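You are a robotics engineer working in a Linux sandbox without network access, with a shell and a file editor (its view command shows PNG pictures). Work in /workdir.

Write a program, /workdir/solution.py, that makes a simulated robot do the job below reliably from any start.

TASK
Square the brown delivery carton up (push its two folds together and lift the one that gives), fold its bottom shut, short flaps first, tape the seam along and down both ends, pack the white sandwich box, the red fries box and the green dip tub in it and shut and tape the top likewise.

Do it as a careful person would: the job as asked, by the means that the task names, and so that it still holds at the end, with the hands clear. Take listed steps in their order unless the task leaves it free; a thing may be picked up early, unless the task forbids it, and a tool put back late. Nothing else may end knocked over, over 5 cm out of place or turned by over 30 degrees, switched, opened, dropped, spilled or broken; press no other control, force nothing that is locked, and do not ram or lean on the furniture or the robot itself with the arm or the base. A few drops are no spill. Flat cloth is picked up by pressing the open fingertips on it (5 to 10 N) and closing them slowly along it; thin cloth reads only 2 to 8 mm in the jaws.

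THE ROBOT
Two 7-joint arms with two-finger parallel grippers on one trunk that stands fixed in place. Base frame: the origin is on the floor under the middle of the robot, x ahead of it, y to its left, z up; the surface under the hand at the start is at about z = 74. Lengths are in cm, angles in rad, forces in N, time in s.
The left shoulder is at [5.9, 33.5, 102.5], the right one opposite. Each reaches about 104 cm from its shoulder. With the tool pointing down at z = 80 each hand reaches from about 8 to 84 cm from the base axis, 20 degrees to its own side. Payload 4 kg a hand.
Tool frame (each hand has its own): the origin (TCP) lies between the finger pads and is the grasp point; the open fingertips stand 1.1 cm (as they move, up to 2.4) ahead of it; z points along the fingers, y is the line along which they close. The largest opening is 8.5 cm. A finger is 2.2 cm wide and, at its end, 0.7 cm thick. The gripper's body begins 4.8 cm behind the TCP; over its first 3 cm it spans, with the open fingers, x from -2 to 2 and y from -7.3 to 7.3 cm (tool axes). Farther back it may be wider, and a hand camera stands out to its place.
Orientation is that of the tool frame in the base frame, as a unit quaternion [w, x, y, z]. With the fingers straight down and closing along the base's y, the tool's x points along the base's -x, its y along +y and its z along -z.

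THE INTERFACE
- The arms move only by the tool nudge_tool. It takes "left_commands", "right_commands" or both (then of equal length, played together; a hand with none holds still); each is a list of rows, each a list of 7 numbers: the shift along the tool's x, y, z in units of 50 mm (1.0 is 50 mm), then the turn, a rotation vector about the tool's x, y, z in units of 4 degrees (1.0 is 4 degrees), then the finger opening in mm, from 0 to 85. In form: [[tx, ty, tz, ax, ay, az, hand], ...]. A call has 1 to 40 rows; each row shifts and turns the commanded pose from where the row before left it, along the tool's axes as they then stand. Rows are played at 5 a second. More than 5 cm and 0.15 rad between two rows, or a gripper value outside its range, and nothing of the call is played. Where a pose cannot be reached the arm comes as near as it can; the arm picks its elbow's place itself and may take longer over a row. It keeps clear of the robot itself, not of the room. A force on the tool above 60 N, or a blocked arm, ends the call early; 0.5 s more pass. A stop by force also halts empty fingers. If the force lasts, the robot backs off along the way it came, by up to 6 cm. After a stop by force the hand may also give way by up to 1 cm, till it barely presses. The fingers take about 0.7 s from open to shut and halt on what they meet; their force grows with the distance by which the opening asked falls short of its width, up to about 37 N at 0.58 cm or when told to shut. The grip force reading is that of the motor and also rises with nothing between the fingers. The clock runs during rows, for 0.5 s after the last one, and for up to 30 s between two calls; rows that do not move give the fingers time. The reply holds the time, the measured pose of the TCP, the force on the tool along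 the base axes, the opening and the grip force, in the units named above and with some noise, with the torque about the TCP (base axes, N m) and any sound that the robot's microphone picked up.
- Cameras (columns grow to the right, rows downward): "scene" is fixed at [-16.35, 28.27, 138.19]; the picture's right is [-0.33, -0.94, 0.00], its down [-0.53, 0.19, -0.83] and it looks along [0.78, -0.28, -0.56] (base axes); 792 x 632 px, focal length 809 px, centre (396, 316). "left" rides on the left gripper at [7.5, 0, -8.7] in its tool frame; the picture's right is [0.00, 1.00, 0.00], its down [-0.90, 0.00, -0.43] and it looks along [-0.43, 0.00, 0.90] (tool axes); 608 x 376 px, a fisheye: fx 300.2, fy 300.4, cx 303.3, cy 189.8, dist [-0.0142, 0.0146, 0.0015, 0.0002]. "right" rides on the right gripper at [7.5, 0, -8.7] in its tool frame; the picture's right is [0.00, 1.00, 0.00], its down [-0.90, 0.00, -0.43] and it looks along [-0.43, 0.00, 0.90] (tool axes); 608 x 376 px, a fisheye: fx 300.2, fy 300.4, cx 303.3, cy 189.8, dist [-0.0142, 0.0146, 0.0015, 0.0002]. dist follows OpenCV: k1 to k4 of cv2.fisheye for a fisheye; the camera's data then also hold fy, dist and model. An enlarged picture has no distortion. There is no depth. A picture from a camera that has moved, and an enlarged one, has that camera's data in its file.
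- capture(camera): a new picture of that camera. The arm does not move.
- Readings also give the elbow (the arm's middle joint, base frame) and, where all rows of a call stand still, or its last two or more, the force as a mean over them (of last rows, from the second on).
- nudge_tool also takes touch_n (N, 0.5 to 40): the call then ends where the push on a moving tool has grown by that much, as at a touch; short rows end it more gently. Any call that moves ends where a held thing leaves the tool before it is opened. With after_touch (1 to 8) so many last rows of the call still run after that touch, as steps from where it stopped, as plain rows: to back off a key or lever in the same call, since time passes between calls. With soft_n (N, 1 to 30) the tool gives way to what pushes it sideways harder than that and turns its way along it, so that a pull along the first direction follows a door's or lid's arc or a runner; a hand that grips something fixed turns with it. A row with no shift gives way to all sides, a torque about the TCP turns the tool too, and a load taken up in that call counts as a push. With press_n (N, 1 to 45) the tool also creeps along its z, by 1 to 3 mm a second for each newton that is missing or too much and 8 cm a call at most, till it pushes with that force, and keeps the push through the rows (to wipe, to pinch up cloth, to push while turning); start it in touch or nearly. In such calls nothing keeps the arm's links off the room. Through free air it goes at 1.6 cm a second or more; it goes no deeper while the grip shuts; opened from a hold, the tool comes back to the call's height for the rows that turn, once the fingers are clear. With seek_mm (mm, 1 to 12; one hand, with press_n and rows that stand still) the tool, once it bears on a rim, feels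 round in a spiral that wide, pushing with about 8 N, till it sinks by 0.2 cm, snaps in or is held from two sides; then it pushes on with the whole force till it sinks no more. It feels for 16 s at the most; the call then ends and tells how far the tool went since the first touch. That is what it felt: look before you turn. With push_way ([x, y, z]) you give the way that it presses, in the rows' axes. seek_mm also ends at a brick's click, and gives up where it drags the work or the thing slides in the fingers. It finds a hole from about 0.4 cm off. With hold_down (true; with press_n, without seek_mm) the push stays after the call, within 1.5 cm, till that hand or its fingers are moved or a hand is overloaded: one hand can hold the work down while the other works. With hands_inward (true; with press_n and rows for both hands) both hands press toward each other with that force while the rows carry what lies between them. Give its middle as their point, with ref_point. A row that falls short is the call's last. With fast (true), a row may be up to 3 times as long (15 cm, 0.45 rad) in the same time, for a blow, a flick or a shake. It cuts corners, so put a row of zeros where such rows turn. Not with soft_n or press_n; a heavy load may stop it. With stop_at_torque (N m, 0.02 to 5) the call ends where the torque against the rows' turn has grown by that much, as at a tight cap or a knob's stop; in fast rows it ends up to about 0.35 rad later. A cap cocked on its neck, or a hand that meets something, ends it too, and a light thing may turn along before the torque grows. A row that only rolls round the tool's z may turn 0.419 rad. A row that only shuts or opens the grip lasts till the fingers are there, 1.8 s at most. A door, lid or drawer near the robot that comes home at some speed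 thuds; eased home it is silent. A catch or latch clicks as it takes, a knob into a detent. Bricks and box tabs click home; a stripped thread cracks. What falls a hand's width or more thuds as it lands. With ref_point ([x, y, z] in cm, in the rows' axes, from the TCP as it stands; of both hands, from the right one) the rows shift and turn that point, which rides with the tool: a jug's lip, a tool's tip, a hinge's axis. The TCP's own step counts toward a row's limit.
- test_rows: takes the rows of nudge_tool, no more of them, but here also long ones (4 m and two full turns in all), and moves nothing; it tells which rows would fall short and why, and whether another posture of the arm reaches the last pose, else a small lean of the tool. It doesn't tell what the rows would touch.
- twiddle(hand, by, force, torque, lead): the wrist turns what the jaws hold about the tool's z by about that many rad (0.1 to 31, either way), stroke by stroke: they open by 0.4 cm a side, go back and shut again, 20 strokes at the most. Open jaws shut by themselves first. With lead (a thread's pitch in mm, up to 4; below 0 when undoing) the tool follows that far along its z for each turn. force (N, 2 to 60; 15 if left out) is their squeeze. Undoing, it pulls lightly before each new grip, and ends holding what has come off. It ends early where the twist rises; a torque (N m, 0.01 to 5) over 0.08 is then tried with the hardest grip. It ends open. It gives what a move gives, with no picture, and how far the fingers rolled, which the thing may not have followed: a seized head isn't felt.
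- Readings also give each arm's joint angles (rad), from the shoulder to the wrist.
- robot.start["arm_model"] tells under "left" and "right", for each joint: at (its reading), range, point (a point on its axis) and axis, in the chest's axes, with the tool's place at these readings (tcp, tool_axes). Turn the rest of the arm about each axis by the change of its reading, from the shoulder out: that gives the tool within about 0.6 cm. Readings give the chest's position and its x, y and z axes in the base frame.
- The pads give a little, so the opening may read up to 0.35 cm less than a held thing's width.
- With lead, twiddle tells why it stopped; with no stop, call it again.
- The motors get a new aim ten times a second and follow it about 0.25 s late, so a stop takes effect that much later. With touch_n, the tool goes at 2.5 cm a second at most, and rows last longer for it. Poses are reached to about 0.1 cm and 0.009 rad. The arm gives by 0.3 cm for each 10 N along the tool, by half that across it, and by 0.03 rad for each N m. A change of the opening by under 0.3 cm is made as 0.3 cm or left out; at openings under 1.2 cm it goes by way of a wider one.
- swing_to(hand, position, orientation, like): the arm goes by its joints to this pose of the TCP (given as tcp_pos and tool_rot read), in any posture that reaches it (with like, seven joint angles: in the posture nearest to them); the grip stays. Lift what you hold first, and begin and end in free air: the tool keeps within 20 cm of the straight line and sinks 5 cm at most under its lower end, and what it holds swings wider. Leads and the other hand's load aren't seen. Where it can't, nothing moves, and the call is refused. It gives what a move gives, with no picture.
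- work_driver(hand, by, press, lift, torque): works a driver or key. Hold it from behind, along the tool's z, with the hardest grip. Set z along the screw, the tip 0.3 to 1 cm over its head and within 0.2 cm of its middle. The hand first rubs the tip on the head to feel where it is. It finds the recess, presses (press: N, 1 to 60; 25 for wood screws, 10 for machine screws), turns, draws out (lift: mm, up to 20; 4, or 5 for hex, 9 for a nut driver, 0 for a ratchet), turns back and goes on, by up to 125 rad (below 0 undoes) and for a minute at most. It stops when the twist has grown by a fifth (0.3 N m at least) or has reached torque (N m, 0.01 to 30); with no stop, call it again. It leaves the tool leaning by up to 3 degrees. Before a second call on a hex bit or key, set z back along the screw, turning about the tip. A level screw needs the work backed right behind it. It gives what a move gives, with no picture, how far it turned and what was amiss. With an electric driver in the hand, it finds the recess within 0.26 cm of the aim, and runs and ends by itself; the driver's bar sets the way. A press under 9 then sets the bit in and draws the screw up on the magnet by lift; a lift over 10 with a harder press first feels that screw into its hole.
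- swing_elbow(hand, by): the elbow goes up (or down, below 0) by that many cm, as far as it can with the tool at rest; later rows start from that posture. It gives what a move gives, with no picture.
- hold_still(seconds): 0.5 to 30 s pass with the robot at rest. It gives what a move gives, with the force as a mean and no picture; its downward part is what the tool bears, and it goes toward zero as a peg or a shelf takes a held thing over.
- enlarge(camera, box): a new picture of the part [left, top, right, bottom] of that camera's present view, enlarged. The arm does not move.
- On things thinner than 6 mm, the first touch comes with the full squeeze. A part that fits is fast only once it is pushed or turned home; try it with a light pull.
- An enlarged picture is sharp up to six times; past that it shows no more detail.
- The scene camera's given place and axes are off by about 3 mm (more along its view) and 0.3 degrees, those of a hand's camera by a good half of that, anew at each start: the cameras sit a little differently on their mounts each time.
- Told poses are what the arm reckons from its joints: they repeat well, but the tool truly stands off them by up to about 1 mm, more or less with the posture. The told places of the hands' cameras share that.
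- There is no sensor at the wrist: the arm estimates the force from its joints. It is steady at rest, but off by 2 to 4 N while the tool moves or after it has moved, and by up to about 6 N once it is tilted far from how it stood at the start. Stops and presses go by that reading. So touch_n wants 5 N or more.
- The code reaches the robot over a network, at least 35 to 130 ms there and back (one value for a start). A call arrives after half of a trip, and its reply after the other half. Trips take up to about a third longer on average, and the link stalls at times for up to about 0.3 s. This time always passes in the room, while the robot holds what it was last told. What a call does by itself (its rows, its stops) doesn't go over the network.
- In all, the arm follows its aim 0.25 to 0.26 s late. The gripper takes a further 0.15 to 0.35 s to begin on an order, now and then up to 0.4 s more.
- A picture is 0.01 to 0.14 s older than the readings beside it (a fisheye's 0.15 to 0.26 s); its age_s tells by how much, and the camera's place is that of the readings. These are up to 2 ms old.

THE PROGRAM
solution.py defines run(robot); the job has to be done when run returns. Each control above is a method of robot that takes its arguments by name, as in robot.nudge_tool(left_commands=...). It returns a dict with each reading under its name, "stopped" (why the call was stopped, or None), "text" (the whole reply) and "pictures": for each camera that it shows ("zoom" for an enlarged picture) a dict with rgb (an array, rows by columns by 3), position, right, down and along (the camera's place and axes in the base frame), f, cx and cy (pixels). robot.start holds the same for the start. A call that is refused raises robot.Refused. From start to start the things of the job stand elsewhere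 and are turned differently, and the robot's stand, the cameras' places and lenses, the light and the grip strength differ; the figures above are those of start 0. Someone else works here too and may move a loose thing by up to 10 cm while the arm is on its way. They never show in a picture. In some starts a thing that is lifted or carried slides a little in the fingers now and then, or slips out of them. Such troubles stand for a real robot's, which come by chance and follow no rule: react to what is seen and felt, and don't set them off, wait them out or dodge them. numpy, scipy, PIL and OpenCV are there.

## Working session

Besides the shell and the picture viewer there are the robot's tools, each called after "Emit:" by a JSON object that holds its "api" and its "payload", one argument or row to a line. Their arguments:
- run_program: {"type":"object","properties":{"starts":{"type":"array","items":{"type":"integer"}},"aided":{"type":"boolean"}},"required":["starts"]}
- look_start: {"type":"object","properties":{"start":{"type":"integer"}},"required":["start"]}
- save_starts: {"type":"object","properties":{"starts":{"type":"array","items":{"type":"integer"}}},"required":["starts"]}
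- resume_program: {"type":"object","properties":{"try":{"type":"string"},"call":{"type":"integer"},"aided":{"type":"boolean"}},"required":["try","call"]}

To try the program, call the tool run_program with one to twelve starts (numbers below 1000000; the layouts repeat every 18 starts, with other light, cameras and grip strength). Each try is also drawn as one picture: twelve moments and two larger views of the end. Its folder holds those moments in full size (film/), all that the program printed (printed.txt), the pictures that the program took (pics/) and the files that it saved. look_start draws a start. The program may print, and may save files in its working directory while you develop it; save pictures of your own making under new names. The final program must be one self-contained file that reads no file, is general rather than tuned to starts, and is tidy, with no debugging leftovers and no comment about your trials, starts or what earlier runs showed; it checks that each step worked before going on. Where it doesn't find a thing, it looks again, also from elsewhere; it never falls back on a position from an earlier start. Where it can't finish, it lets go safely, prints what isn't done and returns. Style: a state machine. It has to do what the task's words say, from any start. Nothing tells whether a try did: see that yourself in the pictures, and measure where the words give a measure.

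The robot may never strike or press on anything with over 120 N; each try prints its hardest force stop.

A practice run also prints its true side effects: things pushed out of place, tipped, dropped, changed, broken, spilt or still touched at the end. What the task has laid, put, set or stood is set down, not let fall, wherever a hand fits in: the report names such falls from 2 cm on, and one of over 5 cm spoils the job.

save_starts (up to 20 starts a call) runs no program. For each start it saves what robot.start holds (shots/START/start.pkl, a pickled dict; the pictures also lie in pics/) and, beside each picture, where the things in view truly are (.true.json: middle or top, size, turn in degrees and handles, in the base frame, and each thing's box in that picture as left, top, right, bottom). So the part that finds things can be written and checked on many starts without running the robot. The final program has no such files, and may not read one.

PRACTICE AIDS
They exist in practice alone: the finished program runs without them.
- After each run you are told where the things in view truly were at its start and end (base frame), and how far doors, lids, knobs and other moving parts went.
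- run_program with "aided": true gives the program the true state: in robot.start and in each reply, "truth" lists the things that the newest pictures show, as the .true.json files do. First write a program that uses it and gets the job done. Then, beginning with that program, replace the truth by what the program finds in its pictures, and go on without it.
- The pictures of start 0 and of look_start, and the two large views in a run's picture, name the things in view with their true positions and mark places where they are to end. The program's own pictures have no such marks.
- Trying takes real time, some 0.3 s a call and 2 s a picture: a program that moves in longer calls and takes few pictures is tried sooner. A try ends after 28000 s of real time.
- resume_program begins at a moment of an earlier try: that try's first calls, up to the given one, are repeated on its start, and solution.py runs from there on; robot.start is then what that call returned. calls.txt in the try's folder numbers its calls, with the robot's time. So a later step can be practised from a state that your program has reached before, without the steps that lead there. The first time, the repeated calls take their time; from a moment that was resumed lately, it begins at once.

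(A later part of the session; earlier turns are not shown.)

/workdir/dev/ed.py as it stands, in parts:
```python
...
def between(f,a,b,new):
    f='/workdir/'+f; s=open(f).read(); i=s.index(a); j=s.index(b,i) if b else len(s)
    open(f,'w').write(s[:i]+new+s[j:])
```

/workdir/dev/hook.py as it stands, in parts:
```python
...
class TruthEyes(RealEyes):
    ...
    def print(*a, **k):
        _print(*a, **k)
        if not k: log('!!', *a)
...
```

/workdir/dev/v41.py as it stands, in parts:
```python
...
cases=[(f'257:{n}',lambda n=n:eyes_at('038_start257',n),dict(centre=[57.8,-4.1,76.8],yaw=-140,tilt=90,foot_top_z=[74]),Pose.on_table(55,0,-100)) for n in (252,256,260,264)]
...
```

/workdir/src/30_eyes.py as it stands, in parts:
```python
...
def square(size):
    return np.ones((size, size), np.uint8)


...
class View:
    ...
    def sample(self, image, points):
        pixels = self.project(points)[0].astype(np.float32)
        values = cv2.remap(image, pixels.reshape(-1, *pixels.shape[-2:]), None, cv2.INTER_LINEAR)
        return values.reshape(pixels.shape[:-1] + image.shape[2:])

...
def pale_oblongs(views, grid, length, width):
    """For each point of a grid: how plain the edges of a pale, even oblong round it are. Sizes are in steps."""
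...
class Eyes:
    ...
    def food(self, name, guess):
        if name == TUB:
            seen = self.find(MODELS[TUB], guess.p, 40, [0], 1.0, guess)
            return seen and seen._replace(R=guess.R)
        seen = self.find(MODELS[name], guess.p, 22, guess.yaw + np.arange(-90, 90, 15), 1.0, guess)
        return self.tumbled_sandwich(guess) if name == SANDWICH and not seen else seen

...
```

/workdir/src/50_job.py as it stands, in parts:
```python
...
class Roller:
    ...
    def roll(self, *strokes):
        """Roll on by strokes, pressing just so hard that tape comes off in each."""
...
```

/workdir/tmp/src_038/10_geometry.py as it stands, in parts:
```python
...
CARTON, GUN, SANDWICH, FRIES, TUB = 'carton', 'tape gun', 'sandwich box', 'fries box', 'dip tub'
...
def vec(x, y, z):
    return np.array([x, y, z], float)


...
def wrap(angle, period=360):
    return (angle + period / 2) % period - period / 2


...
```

```bash
cd /workdir && cat src/40_poses.py
```

```text
# ---------------------------------------------------------------- tool poses, in the carton's axes

def fingertips(axes, point, corner):
    """Shut fingers with one corner or edge of their end at the point."""
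    return Pose(point - axes @ vec(1.1 * corner[0], 0.7 * corner[1], 2.3), axes, 0)


def pushing(axes, point, push):
    """Shut fingers with the part of their end that leads a push at the point."""
    return fingertips(axes, point, np.clip(8 * push @ axes, -1, 1))


def at_fold(side, x, z, lean, tilt=25):
    """A fingertip's corner against the left (-1) or right (1) end of the carton as it is squared."""
    return fingertips(rot(X, tilt) @ rot(Y, side * lean) @ aimed(-Z, Y), vec(x, 0, z), (-1, -side))


def fold_posture(flat):
    """Lean and tilt with which the right hand reaches the flat's right fold."""
    postures = [(10, 25), (10, 35), (10, 45), (6, 45), (2, 45), (-3, 45), (-3, 52)]
    return next((p for p in postures if stretch('right', flat @ at_fold(1, 31, 4, *p)) < REACH - 1), postures[-1])


def at_folds(angle, lean, tilt, gap=0.0):
    """Left and right fingertip at the folds of the lying carton, whose walls stand at an angle of up to 90."""
    c, s = cos_sin(angle)
    push = np.interp(angle, [FLAT, 15, 30, 50, 90], [0.6, 1.2, 0.9, 0.3, 0])
    return (at_fold(-1, -11.8 - gap, np.interp(angle, [FLAT, 40, 90], [0.42, 0.45, 0.9]), np.interp(angle, [FLAT, 15, 40, 90], [12, 14, 16, 32])),
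            at_fold(1, 12 + 17 * c - push + 1.3 * gap, 0.32 + 17 * s, np.interp(angle, [15, 90], [lean, 16]), tilt))


def at_walls(angle, tilt, up):
    """The same for angles from 90 on: the left one is low on its wall, the right one so far up on its own."""
    c, s = cos_sin(angle)
    return (at_fold(-1, -12 + 4 * c - 0.4 * s, 0.4 + 4 * s + 0.4 * c, np.interp(angle, [90, 135], [45, 70])),
            at_fold(1, 12 + up * c + 0.4 * s, 0.4 + up * s - 0.4 * c, 16, tilt))


def least_tilt(box, pose, reach=REACH - 3):
    """The least tilt toward the robot with which the right arm reaches a pose."""
    return next((tilt for tilt in range(25, 60, 5) if stretch('right', box @ pose(tilt)) < reach), 60)


def wall_tilt(box):
    return least_tilt(box, lambda tilt: at_walls(90, tilt, 17)[1].moved(X), REACH)


def leaning(box):
    """The right fingertip's way down beside the lying carton and on with its wall, as far as that leans."""
    way = [at_walls(angle, wall_tilt(box), 15.8)[1] for angle in range(90, 131, 10)]
    return [way[0].moved(vec(1.5, 0, 3)), way[0].moved(1.5 * X), *way]


def turner(middle, roll, gap):
    """Both left fingertips on the left wall, the hand rolled toward the robot about the carton's length."""
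    c, s = cos_sin(55)
    inward = rot(X, roll) @ -Z
    axes = aimed(c * X + s * inward, -X)
    return Pose(middle - (HALF_LENGTH + gap) * X - axes @ vec(-1.1, 0, 1.87), axes, 60)


def pivot(middle, tilt, gap):
    """One right fingertip's corner on the right wall, for the carton to turn about."""
    axes = rot(X, tilt) @ rot(Y, 28) @ aimed(-Z, X) @ rot(Z, 12)
    return pushing(axes, middle + (HALF_LENGTH + gap) * X, -X)


def overreach(box):
    """How far the lying carton has to go to the left for the right hand to take it."""
    return next((back for back in range(12) if stretch('right', box @ pivot(vec(-back, 0, 12), 60, 4)) < REACH), 12)


def at_short_flap(side, deck, angle):
    """Shut fingers behind a short flap that is folded in by the angle."""
    c, s = cos_sin(angle)
    along, push = vec(-side * s, 0, c), vec(-side * c, 0, -s)
    lean, tilt = np.interp(angle, [0, 60, 130], [12, 18, 12]), np.interp(angle, [0, 90], [28, 17])
    axes = rot(X, tilt) @ rot(Y, side * lean) @ aimed(-Z, X)
    return pushing(axes, vec(side * 12.15, 1.2, deck - 0.6) + 6.3 * along - 0.2 * push, push)


def on_short_flaps(deck, height):
    """Open fingers with a tip over each short flap, beside the far wall."""
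    axes = rot(X, 12) @ aimed(-Z, Y)
    return Pose(vec(0, 5.7, deck + height) - 1.1 * axes[:, 2], axes, 85)


def at_long_flap(side, deck, angle, grip, back=0.0):
    """Fingers astride the left end of the near (-1) or far (1) long flap, folded in by the angle."""
    c, s = cos_sin(angle)
    along = vec(0, -side * s, c)
    place = vec(-11.8 - back, side * 8.7, deck - 0.2) + 6.6 * along
    return Pose(place, aimed(X - 0.27 * along, along), grip)


def on_long_flaps(deck, height, grip=80):
    """Open fingers with a tip over each long flap."""
    axes = rot(Y, -40) @ aimed(-Z, X)
    return Pose(vec(-5.5, 0, deck + height) - axes @ vec(-1.1, 0, 1.3), axes, grip)


def beside_seam(deck, height):
    """Shut fingers on the far flap, out of the tape gun's way."""
    axes = rot(Z, -32) @ rot(Y, -47) @ aimed(-Z, X)
    return pushing(axes, vec(-6.5, 6.2, deck + height), -Z)


def holding(deck):
    """The left hand's way while the tape is laid, in short."""
    return [on_long_flaps(deck, 12), on_long_flaps(deck, 0), beside_seam(deck, 0)]


def watching(hand, deck):
    """A camera on the carton from beyond the hand's end of it."""
    if hand == 'left':
        return Pose(vec(-23, -2, deck + 7), aimed(vec(1, 0.1, -0.4), Z), 85)
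    return Pose(vec(18, -5, deck + 12), rot(X, 25) @ rot(Y, 20) @ aimed(-Z, X), 85)


def overlooking(hand, point):
    """In the base's axes: a camera high over the point."""
    return within_reach(hand, Pose(vec(point[0] - 6, point[1], TABLE + 36), rot(Y, -30) @ aimed(-Z, X), 85))


def parked(hand):
    """In the base's axes: a hand out of the other's way."""
    return Pose(vec(42, -48 * SIDE[hand], TABLE + 36), rot(Y, -15) @ aimed(-Z, X))


def taping(x, z, lean):
    """The gun over the seam with its roller at the place, the handle leaning leftward by the angle."""
    axes = rot(Y, -lean) @ np.column_stack([-Z, X, -Y])
    return Pose(vec(x, 0, z) - axes @ ROLLER, axes)


def gun_grip(skew=0.0):
    """The tool on the handle, in the gun's axes."""
    return Pose(GUN_GRIP, rot(Z, skew) @ aimed(X - Z, -X))


def upending(lying, upright, room):
    """The tool's way from the lying gun to the upright one: a low half roll, made where there is room for it."""
    balls = placed(thing_balls(GUN), gun_grip().inverse())

    def low(pose):
        height = (pose @ gun_grip().inverse()).point([ROLLER, 0 * X])[:, 2].min() - TABLE
        return within_reach('right', pose.moved((7 - height) * Z), LADEN)

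    def way(detour):
        half = Pose((lying.p + upright.p) / 2 + detour, upright.R @ rot(Z, 90))
        return [low(a.toward(b, share)) for a, b in ((lying, half), (half, upright)) for share in (0.25, 0.5, 0.75, 1)][:-1]

    def cost(detour):
        swept = np.vstack([placed(balls, pose) for pose in way(detour)])
        return np.sum(excess(2.5 + swept[:, 3] - room(swept[:, :3])) ** 2) + 0.1 * detour @ detour

    return [lying, *way(min((vec(x, y, 0) for x, y in product(range(-12, 13, 3), repeat=2)), key=cost)), upright]


def gun_skew(gun):
    """The least skew of the fingers on the handle with which the right arm reaches it."""
    return min(range(-39, 40, 3), key=lambda skew: abs(skew) + 20 * excess(stretch('right', gun @ gun_grip(skew)) - REACH - 1))


def gun_rest(home):
    """The place nearest to the gun's own at which the right arm can lay it down."""
    def cost(place):
        distance, angle = place.gap(home)
        return distance ** 2 + (angle / 6) ** 2 + 30 * excess(stretch('right', place @ gun_grip()) - REACH - 0.5)

    middle = vec(-3.65, -0.9, 0)
    return min((home @ Pose(middle + vec(x, y, 0) - rot(Z, turn) @ middle, rot(Z, turn))
                for x, y, turn in product(range(-4, 5), range(-4, 5), range(-24, 25, 3)) if x * x + y * y <= 16), key=cost)


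def face_up(gun):
    return gun.R[2, 2] > 0.5


def on_edge(gun):
    return abs(gun.R[2, 2]) < 0.5


def spun(gun, angle):
    return gun._replace(R=rot(Z, angle) @ gun.R)


def overturning(gun):
    """The tool's way from the handle's end of a gun on its face: up about the nose, half round, and down again."""
    end = Pose.on_table(*gun.point(GUN_END)[:2], gun.yaw)
    axes = rot(Y, -35) @ aimed(-Z, X)
    arc = [end @ Pose(vec(27 - 27 * c, 0, 2.4 + 27 * s), axes) for c, s in map(cos_sin, range(0, 67, 11))]
    top = within_reach('right', arc[-1])
    drawn = top.p - arc[-1].p
    up = [pose.moved(share * drawn) for pose, share in zip(arc, np.linspace(0, 1, len(arc)))]
    down = [pose.moved(drawn + share * (0.7 * Z - 3 * end.R[:, 0])) for pose, share in zip(arc[::-1], np.linspace(0, 1, len(arc)))]
    return up + [top @ Pose(0 * X, rot(Z, 90))], [pose @ Pose(0 * X, rot(Z, 180)) for pose in down]


def poke(point, bias=0 * X):
    """Shut right fingers with their tip at the point, leaning toward the shoulder as far as the arm's reach needs."""
    outward = unit(unit((point - SHOULDER['right']) * vec(1, 1, 0)) + bias)
    tools = [fingertips(aimed(s * outward - c * Z, outward), point, (0, 0)) for c, s in map(cos_sin, range(10, 51, 5))]
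    return next((tool for tool in tools if stretch('right', tool) < REACH - 3), tools[-1])


def toppling(gun):
    """The fingertip's way that tips a gun that stands on edge onto its back."""
    face = gun.R[:, 2]
    return [poke(gun.p + 3.5 * Z + gap * face, -0.5 * face) for gap in (6.5, 3, 0, -3.5)]


def turning(gun, turn):
    """The fingertip's way that pushes the lying gun round, as far out on the handle as the arm reaches."""
    side = np.sign(turn)
    for lever in (15, 12, 9):
        places = [spun(gun, angle) for angle in np.linspace(-side * 300 / lever, turn, 10)]
        way = [poke(place.point(vec(-lever, GUN_END[1], 0)) + 2.3 * side * np.cross(Z, place.R[:, 0]) - 0.4 * Z) for place in places]
        if max(stretch('right', tool) for tool in way) < REACH:
            break
    return way


def hindrance(hand, tools, width, room, spare=0):
    """How far poses of a hand lie out of its reach, or it and its forearm in other things."""
    reach = np.array([stretch(hand, tool) for tool in tools])
    balls = np.vstack([part for tool in tools for part in (placed(hand_balls(width), tool), forearm_balls(hand, tool))])
    return excess(spare + np.max([*(reach - REACH - 2), *(FOLDED - reach), *(balls[:, 3] - room(balls[:, :3]))]))


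def gun_turn(gun, room):
    """The least turn of the lying gun after which the right hand can take it, or None if the hand can give it none."""
    def taking(place, spare):
        return hindrance('right', [place @ gun_grip(gun_skew(place))] if face_up(gun) else sum(overturning(place), []), 5.5, room, spare)

    def pushing_round(turn):
        swept = np.vstack([placed(thing_balls(GUN), spun(gun, angle)) for angle in np.linspace(turn / 8, turn, 8)])
        return excess(np.max(swept[:, 3] - 1 - room(swept[:, :3]))) or hindrance('right', turning(gun, turn), 0, room, 1)

    if not taking(gun, 0):
        return 0
    turns = (side * angle for angle in range(15, 241, 15) for side in (-1, 1))
    return next((turn for turn in turns if not taking(spun(gun, turn), 4) and not pushing_round(turn)), None)


def sliding(hand, top, shift, room):
    """A fingertip's way down onto a thing's top and on by a shift, as upright as reach and room allow; or None."""
    bearing = heading(top - SHOULDER[hand])
    for pitch, aside in sorted(product(range(10, 61, 10), range(-90, 91, 30)), key=lambda lean: lean[0] + 0.3 * abs(lean[1])):
        tip = pushing(rot(Z, bearing + aside) @ rot(Y, -pitch) @ aimed(-Z, X), top - unit(shift), -Z)
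        way = [tip.moved(5 * Z), tip, tip.moved(shift / 2), tip.moved(shift)]
        if not hindrance(hand, way, 0, room, 0.5):
            return way
    return None


@lru_cache(None)
def food_grip(name, pitch, roll=0.0, skew=0.0, along=0.0):
    """The tool on a piece of food, in its axes: origin under its middle, x along its length."""
    return Pose(vec(along, 0, SIZE[name][2] - 0.8), rot(Z, skew) @ rot(X, roll) @ rot(Y, -pitch) @ aimed(-Z, X))


def over(tool, height):
    """The tool raised in the plane between its fingers."""
    return tool.moved(height * unit(Z - tool.R[2, 1] * tool.R[:, 1]))


def key_poses(turns):
    """The poses that stretch the arms most while the carton stands with one of its ends up."""
    deck, middle = MIDDLE[turns] + 5.3, vec(0, 0, MIDDLE[turns])
    poses = [('left', turner(middle, -30, 3)), ('left', at_short_flap(-1, deck, 130)),
             ('left', at_long_flap(1, deck, 0, 0)), ('left', at_long_flap(-1, deck, 0, 0, 7)),
             ('left', on_long_flaps(deck, 8)), ('left', beside_seam(deck, 3)),
             ('right', pivot(middle, 35, 3)), ('right', at_short_flap(1, deck, -20)),
             ('right', on_short_flaps(deck, 8))]
    poses += [('right', taping(x, deck + z, lean) @ gun_grip()) for x, z, lean in ((16, -2, -32), (-14, -6, 58))]
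    if turns == UPRIGHT:
        poses.append(('right', Pose(vec(4, -1, deck + 10), rot(X, 8) @ aimed(-Z, Y))))
    return poses


class Bench:
    """The free part of the table, and the choice of places on it."""

    SPOTS = [vec(-23.5, y, 0) for y in (-3, 1, 5, 9)]   # beside the carton, for handing food on

    def __init__(self, flat, edge, gun, food):
        self.flat, self.edge, self.gun = flat, edge, gun
        points = np.array([place.p for place in food.values()])
        row = np.linalg.svd(points[:, :2] - points[:, :2].mean(0))[2][0]
        self.board = Pose.on_table(*points[:, :2].mean(0), heading(row))

    def room(self, points):
        """Clearance from the table's edge, from the board, from the leaflet and from the hand on the gun."""
        return np.minimum.reduce([self.edge.local(points)[..., 1], self.off_board(points), 18.5 - self.flat.local(points)[..., 1],
                                  outside(self.gun.local(points) - GUN_GRIP, 25, 14)])

    def off_board(self, points):
        return outside(self.board.local(points), 14.3, 9.3)

    def leaflet(self, points):
        """Distance of points from the space behind the flat, where the leaflet leans."""
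        x, y, z = self.flat.local(points).T
        behind = np.minimum(y - 18.5, self.edge.local(points)[:, 1] - 40)
        return np.maximum.reduce([0.55 * z - 0.83 * behind, z - 27, np.abs(x - 9) - 24])

    def squaring_shift(self, flat, food):
        """How far the flat has to go to the right for the left hand to keep off the board and the food."""
        things = [(self.board, (28.6, 18.6, BOARD)), *((place, SIZE[name]) for name, place in food.items())]
        balls = placed(hand_balls(0), at_walls(135, 0, 0)[0])
        for shift in range(17):
            points = [(place.local(flat.point(balls[:, :3] + shift * X)), size) for place, size in things]
            gaps = [np.hypot(excess(outside(p, length / 2, width / 2)), excess(p[:, 2] - height)) for p, (length, width, height) in points]
            if np.all(gaps > balls[:, 3] - 0.8):
                break
        return shift

    def work_place(self, turns, food, with_spot=False):
        """Where the carton stands best for both arms."""
        x, y, yaw = (a.ravel() for a in np.meshgrid(np.arange(40., 80), np.arange(-40., 15), np.arange(-110., -20, 3)))
        c, s = cos_sin(yaw)

        def at(p):
            return np.stack([x + c * p[0] - s * p[1], y + s * p[0] + c * p[1], np.full_like(x, TABLE + p[2])], -1)

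        def tightest(middle, half_x, half_y):
            ring = [middle + vec(i * half_x, j * half_y, 0) for i, j in product((-1, 0, 1), repeat=2) if i or j]
            return np.min([self.room(at(point)) for point in ring], 0)

        cost = 0.002 * (yaw + 65) ** 2 + 3 * excess(3.5 - tightest(0 * X, HALF_LENGTH, HALF_WIDTH)) ** 2
        for hand, pose in key_poses(turns):
            own, other = (np.linalg.norm(at(pose.wrist) - SHOULDER[h], axis=1)
                          for h in (HANDS if hand == 'left' else HANDS[::-1]))
            cost += 0.1 * excess(own - 62) ** 2 + 2 * excess(own - 68) ** 2
            cost += 0.3 * excess(34 - own) ** 2 + 0.3 * excess(28 - other) ** 2
        deck = MIDDLE[turns] + 5.3
        left, right = (at(pose.wrist) - SHOULDER['left'] for pose in (beside_seam(deck, 0), taping(-14, deck - 5, 58) @ gun_grip()))
        cost += 0.15 * excess(12 - np.cross(right, left)[:, 2] / np.hypot(*left.T[:2])) ** 2
        for place in food.values():
            dx, dy = place.p[0] - x, place.p[1] - y
            distance = outside(np.stack([c * dx + s * dy, c * dy - s * dx], -1), HALF_LENGTH, HALF_WIDTH)
            cost += excess(14 - distance) ** 2
        if with_spot:
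            cost += 2 * excess(2.5 - np.max([tightest(spot, 2.8, 6.8) for spot in self.SPOTS], 0)) ** 2
        best = cost.argmin()
        return Pose.on_table(x[best], y[best], yaw[best])

    def spot(self, box):
        """The freest place beside the carton for a piece of food, its length across the carton."""
        ring = np.array([vec(2.8 * i, 6.8 * j, 0) for i, j in product((-1, 0, 1), repeat=2)])
        best = max(self.SPOTS, key=lambda spot: min(self.room(box.point(spot + ring)).min(), 4) - 0.02 * abs(spot[1]))
        return box @ Pose(best, rot(Z, 90))


def crowded(flat, food):
    """Whether food stands where the left hand's knuckle goes as the flat is squared."""
    knuckle = flat.point(vec(-19.5, -2.5, 0))
    return any(outside(place.local(knuckle), SIZE[name][0] / 2, SIZE[name][1] / 2) < 2 for name, place in food.items())


def berths(name, held, packed):
    """In the carton's axes: where a piece of food is lowered and let go, beside the others or else on top."""
    axes = rot(Z, 0 if name == TUB else 90)
    knuckles = (Pose(0 * X, axes) @ held).point([vec(0, y, z) for y in (-7.1, 7.1) for z in (-4, -9)])[:, 0]

    def berth(x, y=0.0):
        return Pose(vec(np.clip(x, -11.5 - knuckles.min(), 11.5 - knuckles.max()), y, FLOOR), axes)

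    for lowered, final in STOWAGE[name]:
        under = [place for other, place in packed.items()
                 if abs(place.p[0] - berth(lowered).p[0]) < np.abs(place.R[0]) @ SIZE[other] / 2 + 3.0]
        if not under:
            return berth(lowered), berth(final)
    return [berth(under[0].p[0], np.clip(under[0].p[1], -1, 1))] * 2


def awkwardness(hand, tool, box):
    """What a tool pose costs in reach, in roll of the wrist and in nearness to the carton."""
    body = np.array([vec(9.8, 0, -8.4), vec(-5.4, 0, -10), vec(0, 7.4, -5), vec(0, -7.4, -5), vec(-4.5, 0, -18)])
    reach = stretch(hand, tool.moved(2 * Z))
    spin = abs(wrap(tool.yaw - heading(tool.wrist - SHOULDER[hand])))
    beyond = excess(reach - REACH - 2 * (hand == 'left')) + excess(FOLDED - reach) + excess(spin - 145)
    if beyond:
        return 1000 + beyond
    crowding = excess(2.5 - outside(box.local(tool.point(body)), HALF_LENGTH, HALF_WIDTH).min())
    return 0.03 * spin + 8 * crowding + excess(reach - 66) ** 2 / 2 + excess(36 - reach)


FINGERS = np.vstack([np.linspace(vec(x, side * a, b), vec(x, side * c, d), 5) for x, side in product((-1.3, 1.3), (-1, 1))
                     for a, b, c, d in ((4.6, 1.3, 4.9, -2), (4.9, -2, 7.3, -3.6), (7.4, -4.2, 7.5, -8.5))])


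def jostling(tool, food):
    """How deep the backs of the open fingers would reach into pieces of food."""
    depths = [0.0]
    for name, place in food.items():
        (length, width, height), points = SIZE[name], place.local(tool.point(FINGERS))
        depths.append(np.minimum(-outside(points, length / 2, width / 2), height - points[:, 2]).max() + 0.3)
    return max(depths)


def choose_grip(hand, name, food, box, room, packing=False):
    """The most upright grip that is free, as the food's place (turned to suit) and the tool on it; or None.

    For packing there are only those grips with which the hand fits into the carton."""
    if name == TUB:
        grips = [(pitch, 0, 0, 0) for pitch in ([36] if packing else [15, 25, 36, 45, 55])]
    elif packing:
        grips = [(pitch, roll, 0, min(0.18 * pitch - 2.2, 0)) for pitch, roll in product(range(0, 16, 5), range(-8, 9, 4))]
    else:
        grips = product(range(0, 51, 10), range(-24, 25, 3), (0, -8, 8), (0, -2.5, -4.5))
    options, others = [], {other: place for other, place in food.items() if other != name}
    stands = [food[name] @ Pose(0 * X, rot(Z, turn)) for turn in range(0, 360, 15 if name == TUB else 180)]
    for turned, (pitch, roll, skew, along) in product(stands, grips):
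        grip = food_grip(name, pitch, roll, skew, along)
        cost = 0.3 * abs(pitch - 5) + abs(roll) + 0.6 * abs(skew) + abs(along) + awkwardness(hand, turned @ grip, box)
        if cost < 1000 and (depth := jostling(turned @ grip, others)) < 0.2:
            options.append((cost + 100 * depth, turned, grip))
    return next(((turned, grip) for _, turned, grip in sorted(options, key=lambda option: option[0])
                 if not hindrance(hand, [turned @ grip, over(turned @ grip, 8)], 7.8, room)), None)
```

```bash
cd /workdir && cat dev/exp17.py; echo ------; cat dev/exp18.py; echo -----; cat dev/ed.py; cat rl.sh dry.sh vt.sh
```

```text
# drop the gun at several moments and get it back
DROPS = []
def fold_short(self):
    seed = int(abs(self.robot.start['right_tcp_pos'][0]) * 100)
    DROPS.extend(np.random.default_rng(seed).permutation([1, 2, 3, 4, 6, 7, 8, 9, 10])[:4].tolist())
    return self.fetch_gun
def tape(self):
    arms = self.arms
    self.setbacks.clear()
    if not DROPS or arms.reading['time_s'] > 520: return self.return_gun
    k = DROPS.pop()
    way = upending(arms.aim['right'], self.box @ self.roller(self.COURSE[0])[0], self.room)
    way += [self.box @ p for p in self.roller((19, -32, -TAIL), (20, 0, 5))]
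    arms.move(right=way[:k + 1])
    place = arms.pose('right') @ arms.held['right'].inverse()
    self.release('right'); arms.wait(1)
    log(f'DROP {k} hub{f3(place.p)} local{f3(self.box.local(place.p))} edge {self.bench.edge.local(place.p)[1]:.0f}')
    raise Slip(GUN, place)
_locate = Job.locate_gun
def locate_gun(self):
    try: return _locate(self)
    finally:
        t = self.robot.truth.get(TN[GUN]); c = np.array(t['centre'])
        log(f"LIES {f3(c)} yaw {t['yaw']} tilt {t['tilt']} z {t['foot_top_z']} local{f3(self.box.local(c))} edge {self.bench.edge.local(c)[1]:.0f} far {np.linalg.norm((c - SHOULDER['right'])[:2]):.0f} off {wrap(t['yaw'] - heading(c - SHOULDER['right'])):.0f} fresh {TN[GUN] in self.robot.fresh} turn {gun_turn(self.gun, self.room)}")
        if self.arms.reading['time_s'] > 640: raise SystemExit
Job.fold_short, Job.tape, Job.locate_gun = fold_short, tape, locate_gun
_run = run
def run(robot):
    try: _run(robot)
    except SystemExit: pass
------

# hem the sandwich in, draw it aside, then drop it rolled and take pictures
def square_(self):
    arms, name = self.arms, SANDWICH
    truth = lambda: self.robot.truth[TN[name]]
    real_box, self.box = self.box, self.box
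    hand = 'right' if choose_grip('right', name, self.food, self.box) else 'left'
    self.park(HANDS[hand == 'left'])
    place, held = choose_grip(hand, name, self.food, self.box)
    self.food[name] = place; tool = place @ held
    arms.travel(**{hand: [over(tool, 8).opened(78), tool]})
    self.food[name] = place = self.eyes.food(name, place); tool = place @ held
    f = self.food[FRIES]; mirrored = {FRIES: f.moved(1.25 * (place.p - f.p) + place.p - f.p - 0.6 * (place.p - f.p))}
    log('BEFORE', truth()['centre'], truth()['yaw'], hand)
    self.draw_aside(hand, name, tool, mirrored); self.back_off()
    log('HEMMED', truth()['centre'], truth()['yaw'], truth()['tilt'])
    for attempt in range(3):
        try:
            self.pick(hand, name, 12, lambda held: self.food[name]); break
        except Trouble as t:
            self.back_off(); log('TROUBLE', t, truth()['centre'], truth()['yaw'], truth()['tilt'])
    rng = np.random.default_rng(int(abs(self.robot.start['right_tcp_pos'][0]) * 100))
    for drop in range(3):
        if not arms.carrying[hand]: break
        spot = self.bench.flat.point(vec(rng.uniform(-24, -14), rng.uniform(2, 10), 0)) if drop else self.food[name].p
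        aim = arms.aim[hand]; sign = 1 if (aim.R[:, 1] @ (aim.p - SHOULDER[hand])) < 0 else -1
        goal = within_reach(hand, Pose(vec(*spot[:2], TABLE + 17), aim.R @ rot(X, sign * rng.uniform(55, 75))))
        try: arms.travel(**{hand: goal})
        except Trouble as t: log('T', t)
        self.release(hand); arms.wait(1); self.rise(hand, height=26)
        guess = Pose.on_table(*goal.p[:2], 0)
        for offset in (vec(-8, 0, 0), vec(-4, 9, 0)):
            arms.travel(**{hand: overlooking(hand, guess.p + offset)})
            self.eyes.food(name, guess); t = truth(); log('LIES', t['centre'], t['yaw'], t['tilt'], t['foot_top_z'], TN[name] in self.robot.fresh)
        if t['centre'][2] < 70 or t['centre'][2] > 79.5: break
        self.food[name] = Pose.on_table(*t['centre'][:2], t['yaw'], t['foot_top_z'][0] - TABLE + (.8 if 45 < t['tilt'] < 135 else 0))
        choice = choose_grip(hand, name, self.food, self.box)
        if not choice: break
        tool = choice[0] @ choice[1]
        try:
            arms.travel(**{hand: [over(tool, 8).opened(78), tool]}); self.eyes.food(name, guess); self.lower(hand, tool, name)
            if arms.grasp(hand, 5.6, 5): arms.carrying[hand], arms.held[hand] = name, choice[1]; self.rise(hand, height=16)
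        except Trouble as t: log('T', t)
Job.square = square_
-----
def edit(f,*pairs):
    f='/workdir/'+f; s=open(f).read()
    for a,b in pairs:
        assert s.count(a)>=1,(f,a)
        s=s.replace(a,b)
    open(f,'w').write(s)
def between(f,a,b,new):
    f='/workdir/'+f; s=open(f).read(); i=s.index(a); j=s.index(b,i) if b else len(s)
    open(f,'w').write(s[:i]+new+s[j:])
#!/bin/bash
# rl.sh RUN_startN fromCall toCall : compact log by call numbers
awk -v a=$2 -v b=$3 '/^\[/{n=substr($1,2)+0} n>=a&&n<=b' runs/$1/log.txt | sed -E "${Q:+s/XXXX//;#}s/ q\([^)]*\)//g; s/ like\([^)]*\)//; s/close_in:[0-9]*<//; s/ e\(-?0\.[01] -?0\.[01] -?0\.[01]\)//g; s/ w8\.5[0-9]\/0//g; s/ p\([^)]*\)( e\([^)]*\))?( F[^)]*\) ROL)/\1\2/; s/ M\([^)]*\)//; s/'hardest press[^']*'//; s/ \[\]//; s/heard: //; s/ t90//; s/hand out of reach, approached as far as the arm can/OOR/; ${F:+s/XXXX//;#}s/=>.* d\(/ d(/" | cut -c1-${W:-200}
#!/bin/bash
cd /workdir; cat src/*.py > tmp/t_dry$$.py; echo 'import os' >> tmp/t_dry$$.py; cat dev/v0.py dev/dry.py >> tmp/t_dry$$.py; OMP_NUM_THREADS=1 python3 tmp/t_dry$$.py "$@"; rm tmp/t_dry$$.py
#!/bin/bash
cd /workdir; n=$1; shift; cat src/10_geometry.py src/20_arms.py src/3*.py src/40_poses.py dev/v0.py dev/$n.py > tmp/t_$n.py; python3 tmp/t_$n.py "$@"
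```

```bash
cd /workdir && python3 - <<'P'
import sys; sys.path.insert(0,'dev')
from ed import *
between('src/30_eyes.py','def pale_oblongs','class Eyes','''def pale_oblongs(views, grid, length, width):
    """For each point of a grid: how plain the edges and the print of a pale, even oblong round it are. Sizes are in steps."""
    shades = np.array([view.sample(view.shade, grid) for view in views])
    bare, brown, ink = (np.array([view.sample(view.maps[colour], grid) for view in views]) for colour in ('bare', 'brown', 'print'))
    behind_card = np.array([cv2.morphologyEx(patches, cv2.MORPH_OPEN, square(9)) for patches in brown]) >= 0
    shown = ((np.abs(bare) > 0.99) & ~behind_card).astype(np.float32)

    def mean(values, size):
        return cv2.blur((values * shown).sum(0), size) / np.maximum(cv2.blur(shown.sum(0), size), 1.5)

    edges, slopes = [], np.gradient(shades, axis=(1, 2))
    for axis, strip, half in ((0, (length - 8, 1), width // 2), (1, (1, width - 6), length // 2)):
        steps = np.abs([cv2.blur(slope, tuple(np.minimum(strip, 16))) for slope in slopes[axis]])
        edges += [np.roll(mean(np.minimum(steps / 0.06, 1), strip), side * half, axis) for side in (-1, 1)]
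    flaws = (bare < 0) | (shades < -0.9) | (np.hypot(*slopes) > 0.09)
    return (np.min(edges, 0) + np.mean(edges, 0)) / 2 - mean(flaws, (length - 6, width - 6)) + 0.4 * mean(ink > 0, (length - 20, 3))


''')
P
cat > dev/v42.py <<'P'
import sys
sys.argv=sys.argv[:1]+sys.argv[1:]
A=sys.argv[1]; sys.argv=sys.argv[:1]
exec(open('dev/v41.py').read())
import time
for lab,ey,t,g in cases[int(A)::2]:
    t0=time.time(); e=ey(); g=g._replace(p=vec(*g.p[:2],75.2 if t['foot_top_z'][0]>75 else 74)); r=e.food(SANDWICH,g); c=np.array(t['centre'])
    print(lab,t['tilt'],r and (np.round((r.p-c)[:2],1),round(wrap(r.yaw-t['yaw'],180))),f'{time.time()-t0:.1f}s',flush=True)
P
cp dev/v42.py dev/v43.py; (./vt.sh v42 0 > tmp/a0.txt 2>&1 &  ./vt.sh v43 1 > tmp/a1.txt 2>&1; wait); sort tmp/a0.txt tmp/a1.txt | cut -c1-120
```

```text
035201_0257 0 (array([-0.2,  0.1]), 0) 0.6s
035203_0231 0 (array([-0.1, -0.3]), -1) 0.5s
035204_0221 0 (array([ 0.2, -0.1]), 0) 0.6s
035213_0219 0 (array([-0.1, -0.1]), 0) 0.6s
035215_0243 0 (array([0.1, 0. ]), 0) 0.6s
035216_0227 0 (array([-0.2,  0. ]), 0) 1.3s
036219_0045 88 (array([0.4, 0.3]), 0) 6.7s
036219_0049 88 (array([0.4, 0.3]), 0) 7.1s
036219_0053 88 (array([-0.1, -0.1]), 0) 6.1s
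036219_0067 82 (array([0.2, 0.4]), 0) 6.5s
036219_0071 82 (array([-0.4,  0.4]), 7) 1.4s
036219_0075 82 (array([-0.2,  0.3]), -3) 6.7s
036220_0044 180 (array([0.1, 0.5]), 1) 5.8s
036220_0048 180 (array([0.1, 0.5]), 1) 7.2s
036223_0042 90 (array([-0.9,  0.2]), 0) 6.7s
036223_0046 90 (array([-0.7,  0.1]), 0) 6.2s
036224_0041 90 (array([-0.3,  0.1]), -1) 5.7s
036224_0045 90 (array([-0.1,  0.3]), -1) 6.7s
036224_0049 90 (array([0.1, 0.3]), 2) 4.4s
036224_0063 90 (array([-0.1,  0.1]), 1) 7.3s
036224_0067 90 (array([-0.1,  0.3]), -2) 6.5s
036224_0071 90 (array([-0.1,  0.3]), -2) 7.2s
036224_0085 77 (array([-0.2,  0.7]), 0) 7.5s
036224_0089 77 (array([-0.1,  0.5]), 0) 7.1s
036224_0093 77 (array([-0.4,  0.9]), 0) 7.3s
036228_0084 180 (array([-0.3,  0. ]), 4) 7.5s
036228_0088 180 (array([-0.2, -0.2]), 4) 7.2s
036228_0092 180 (array([-0.2, -0.1]), -2) 6.5s
257:252 90 (array([0.1, 0. ]), -2) 6.9s
257:256 90 (array([0.1, 0. ]), -2) 6.8s
257:260 90 (array([0.1, 0. ]), -2) 7.3s
257:264 90 (array([0.1, 0. ]), -2) 7.2s
```

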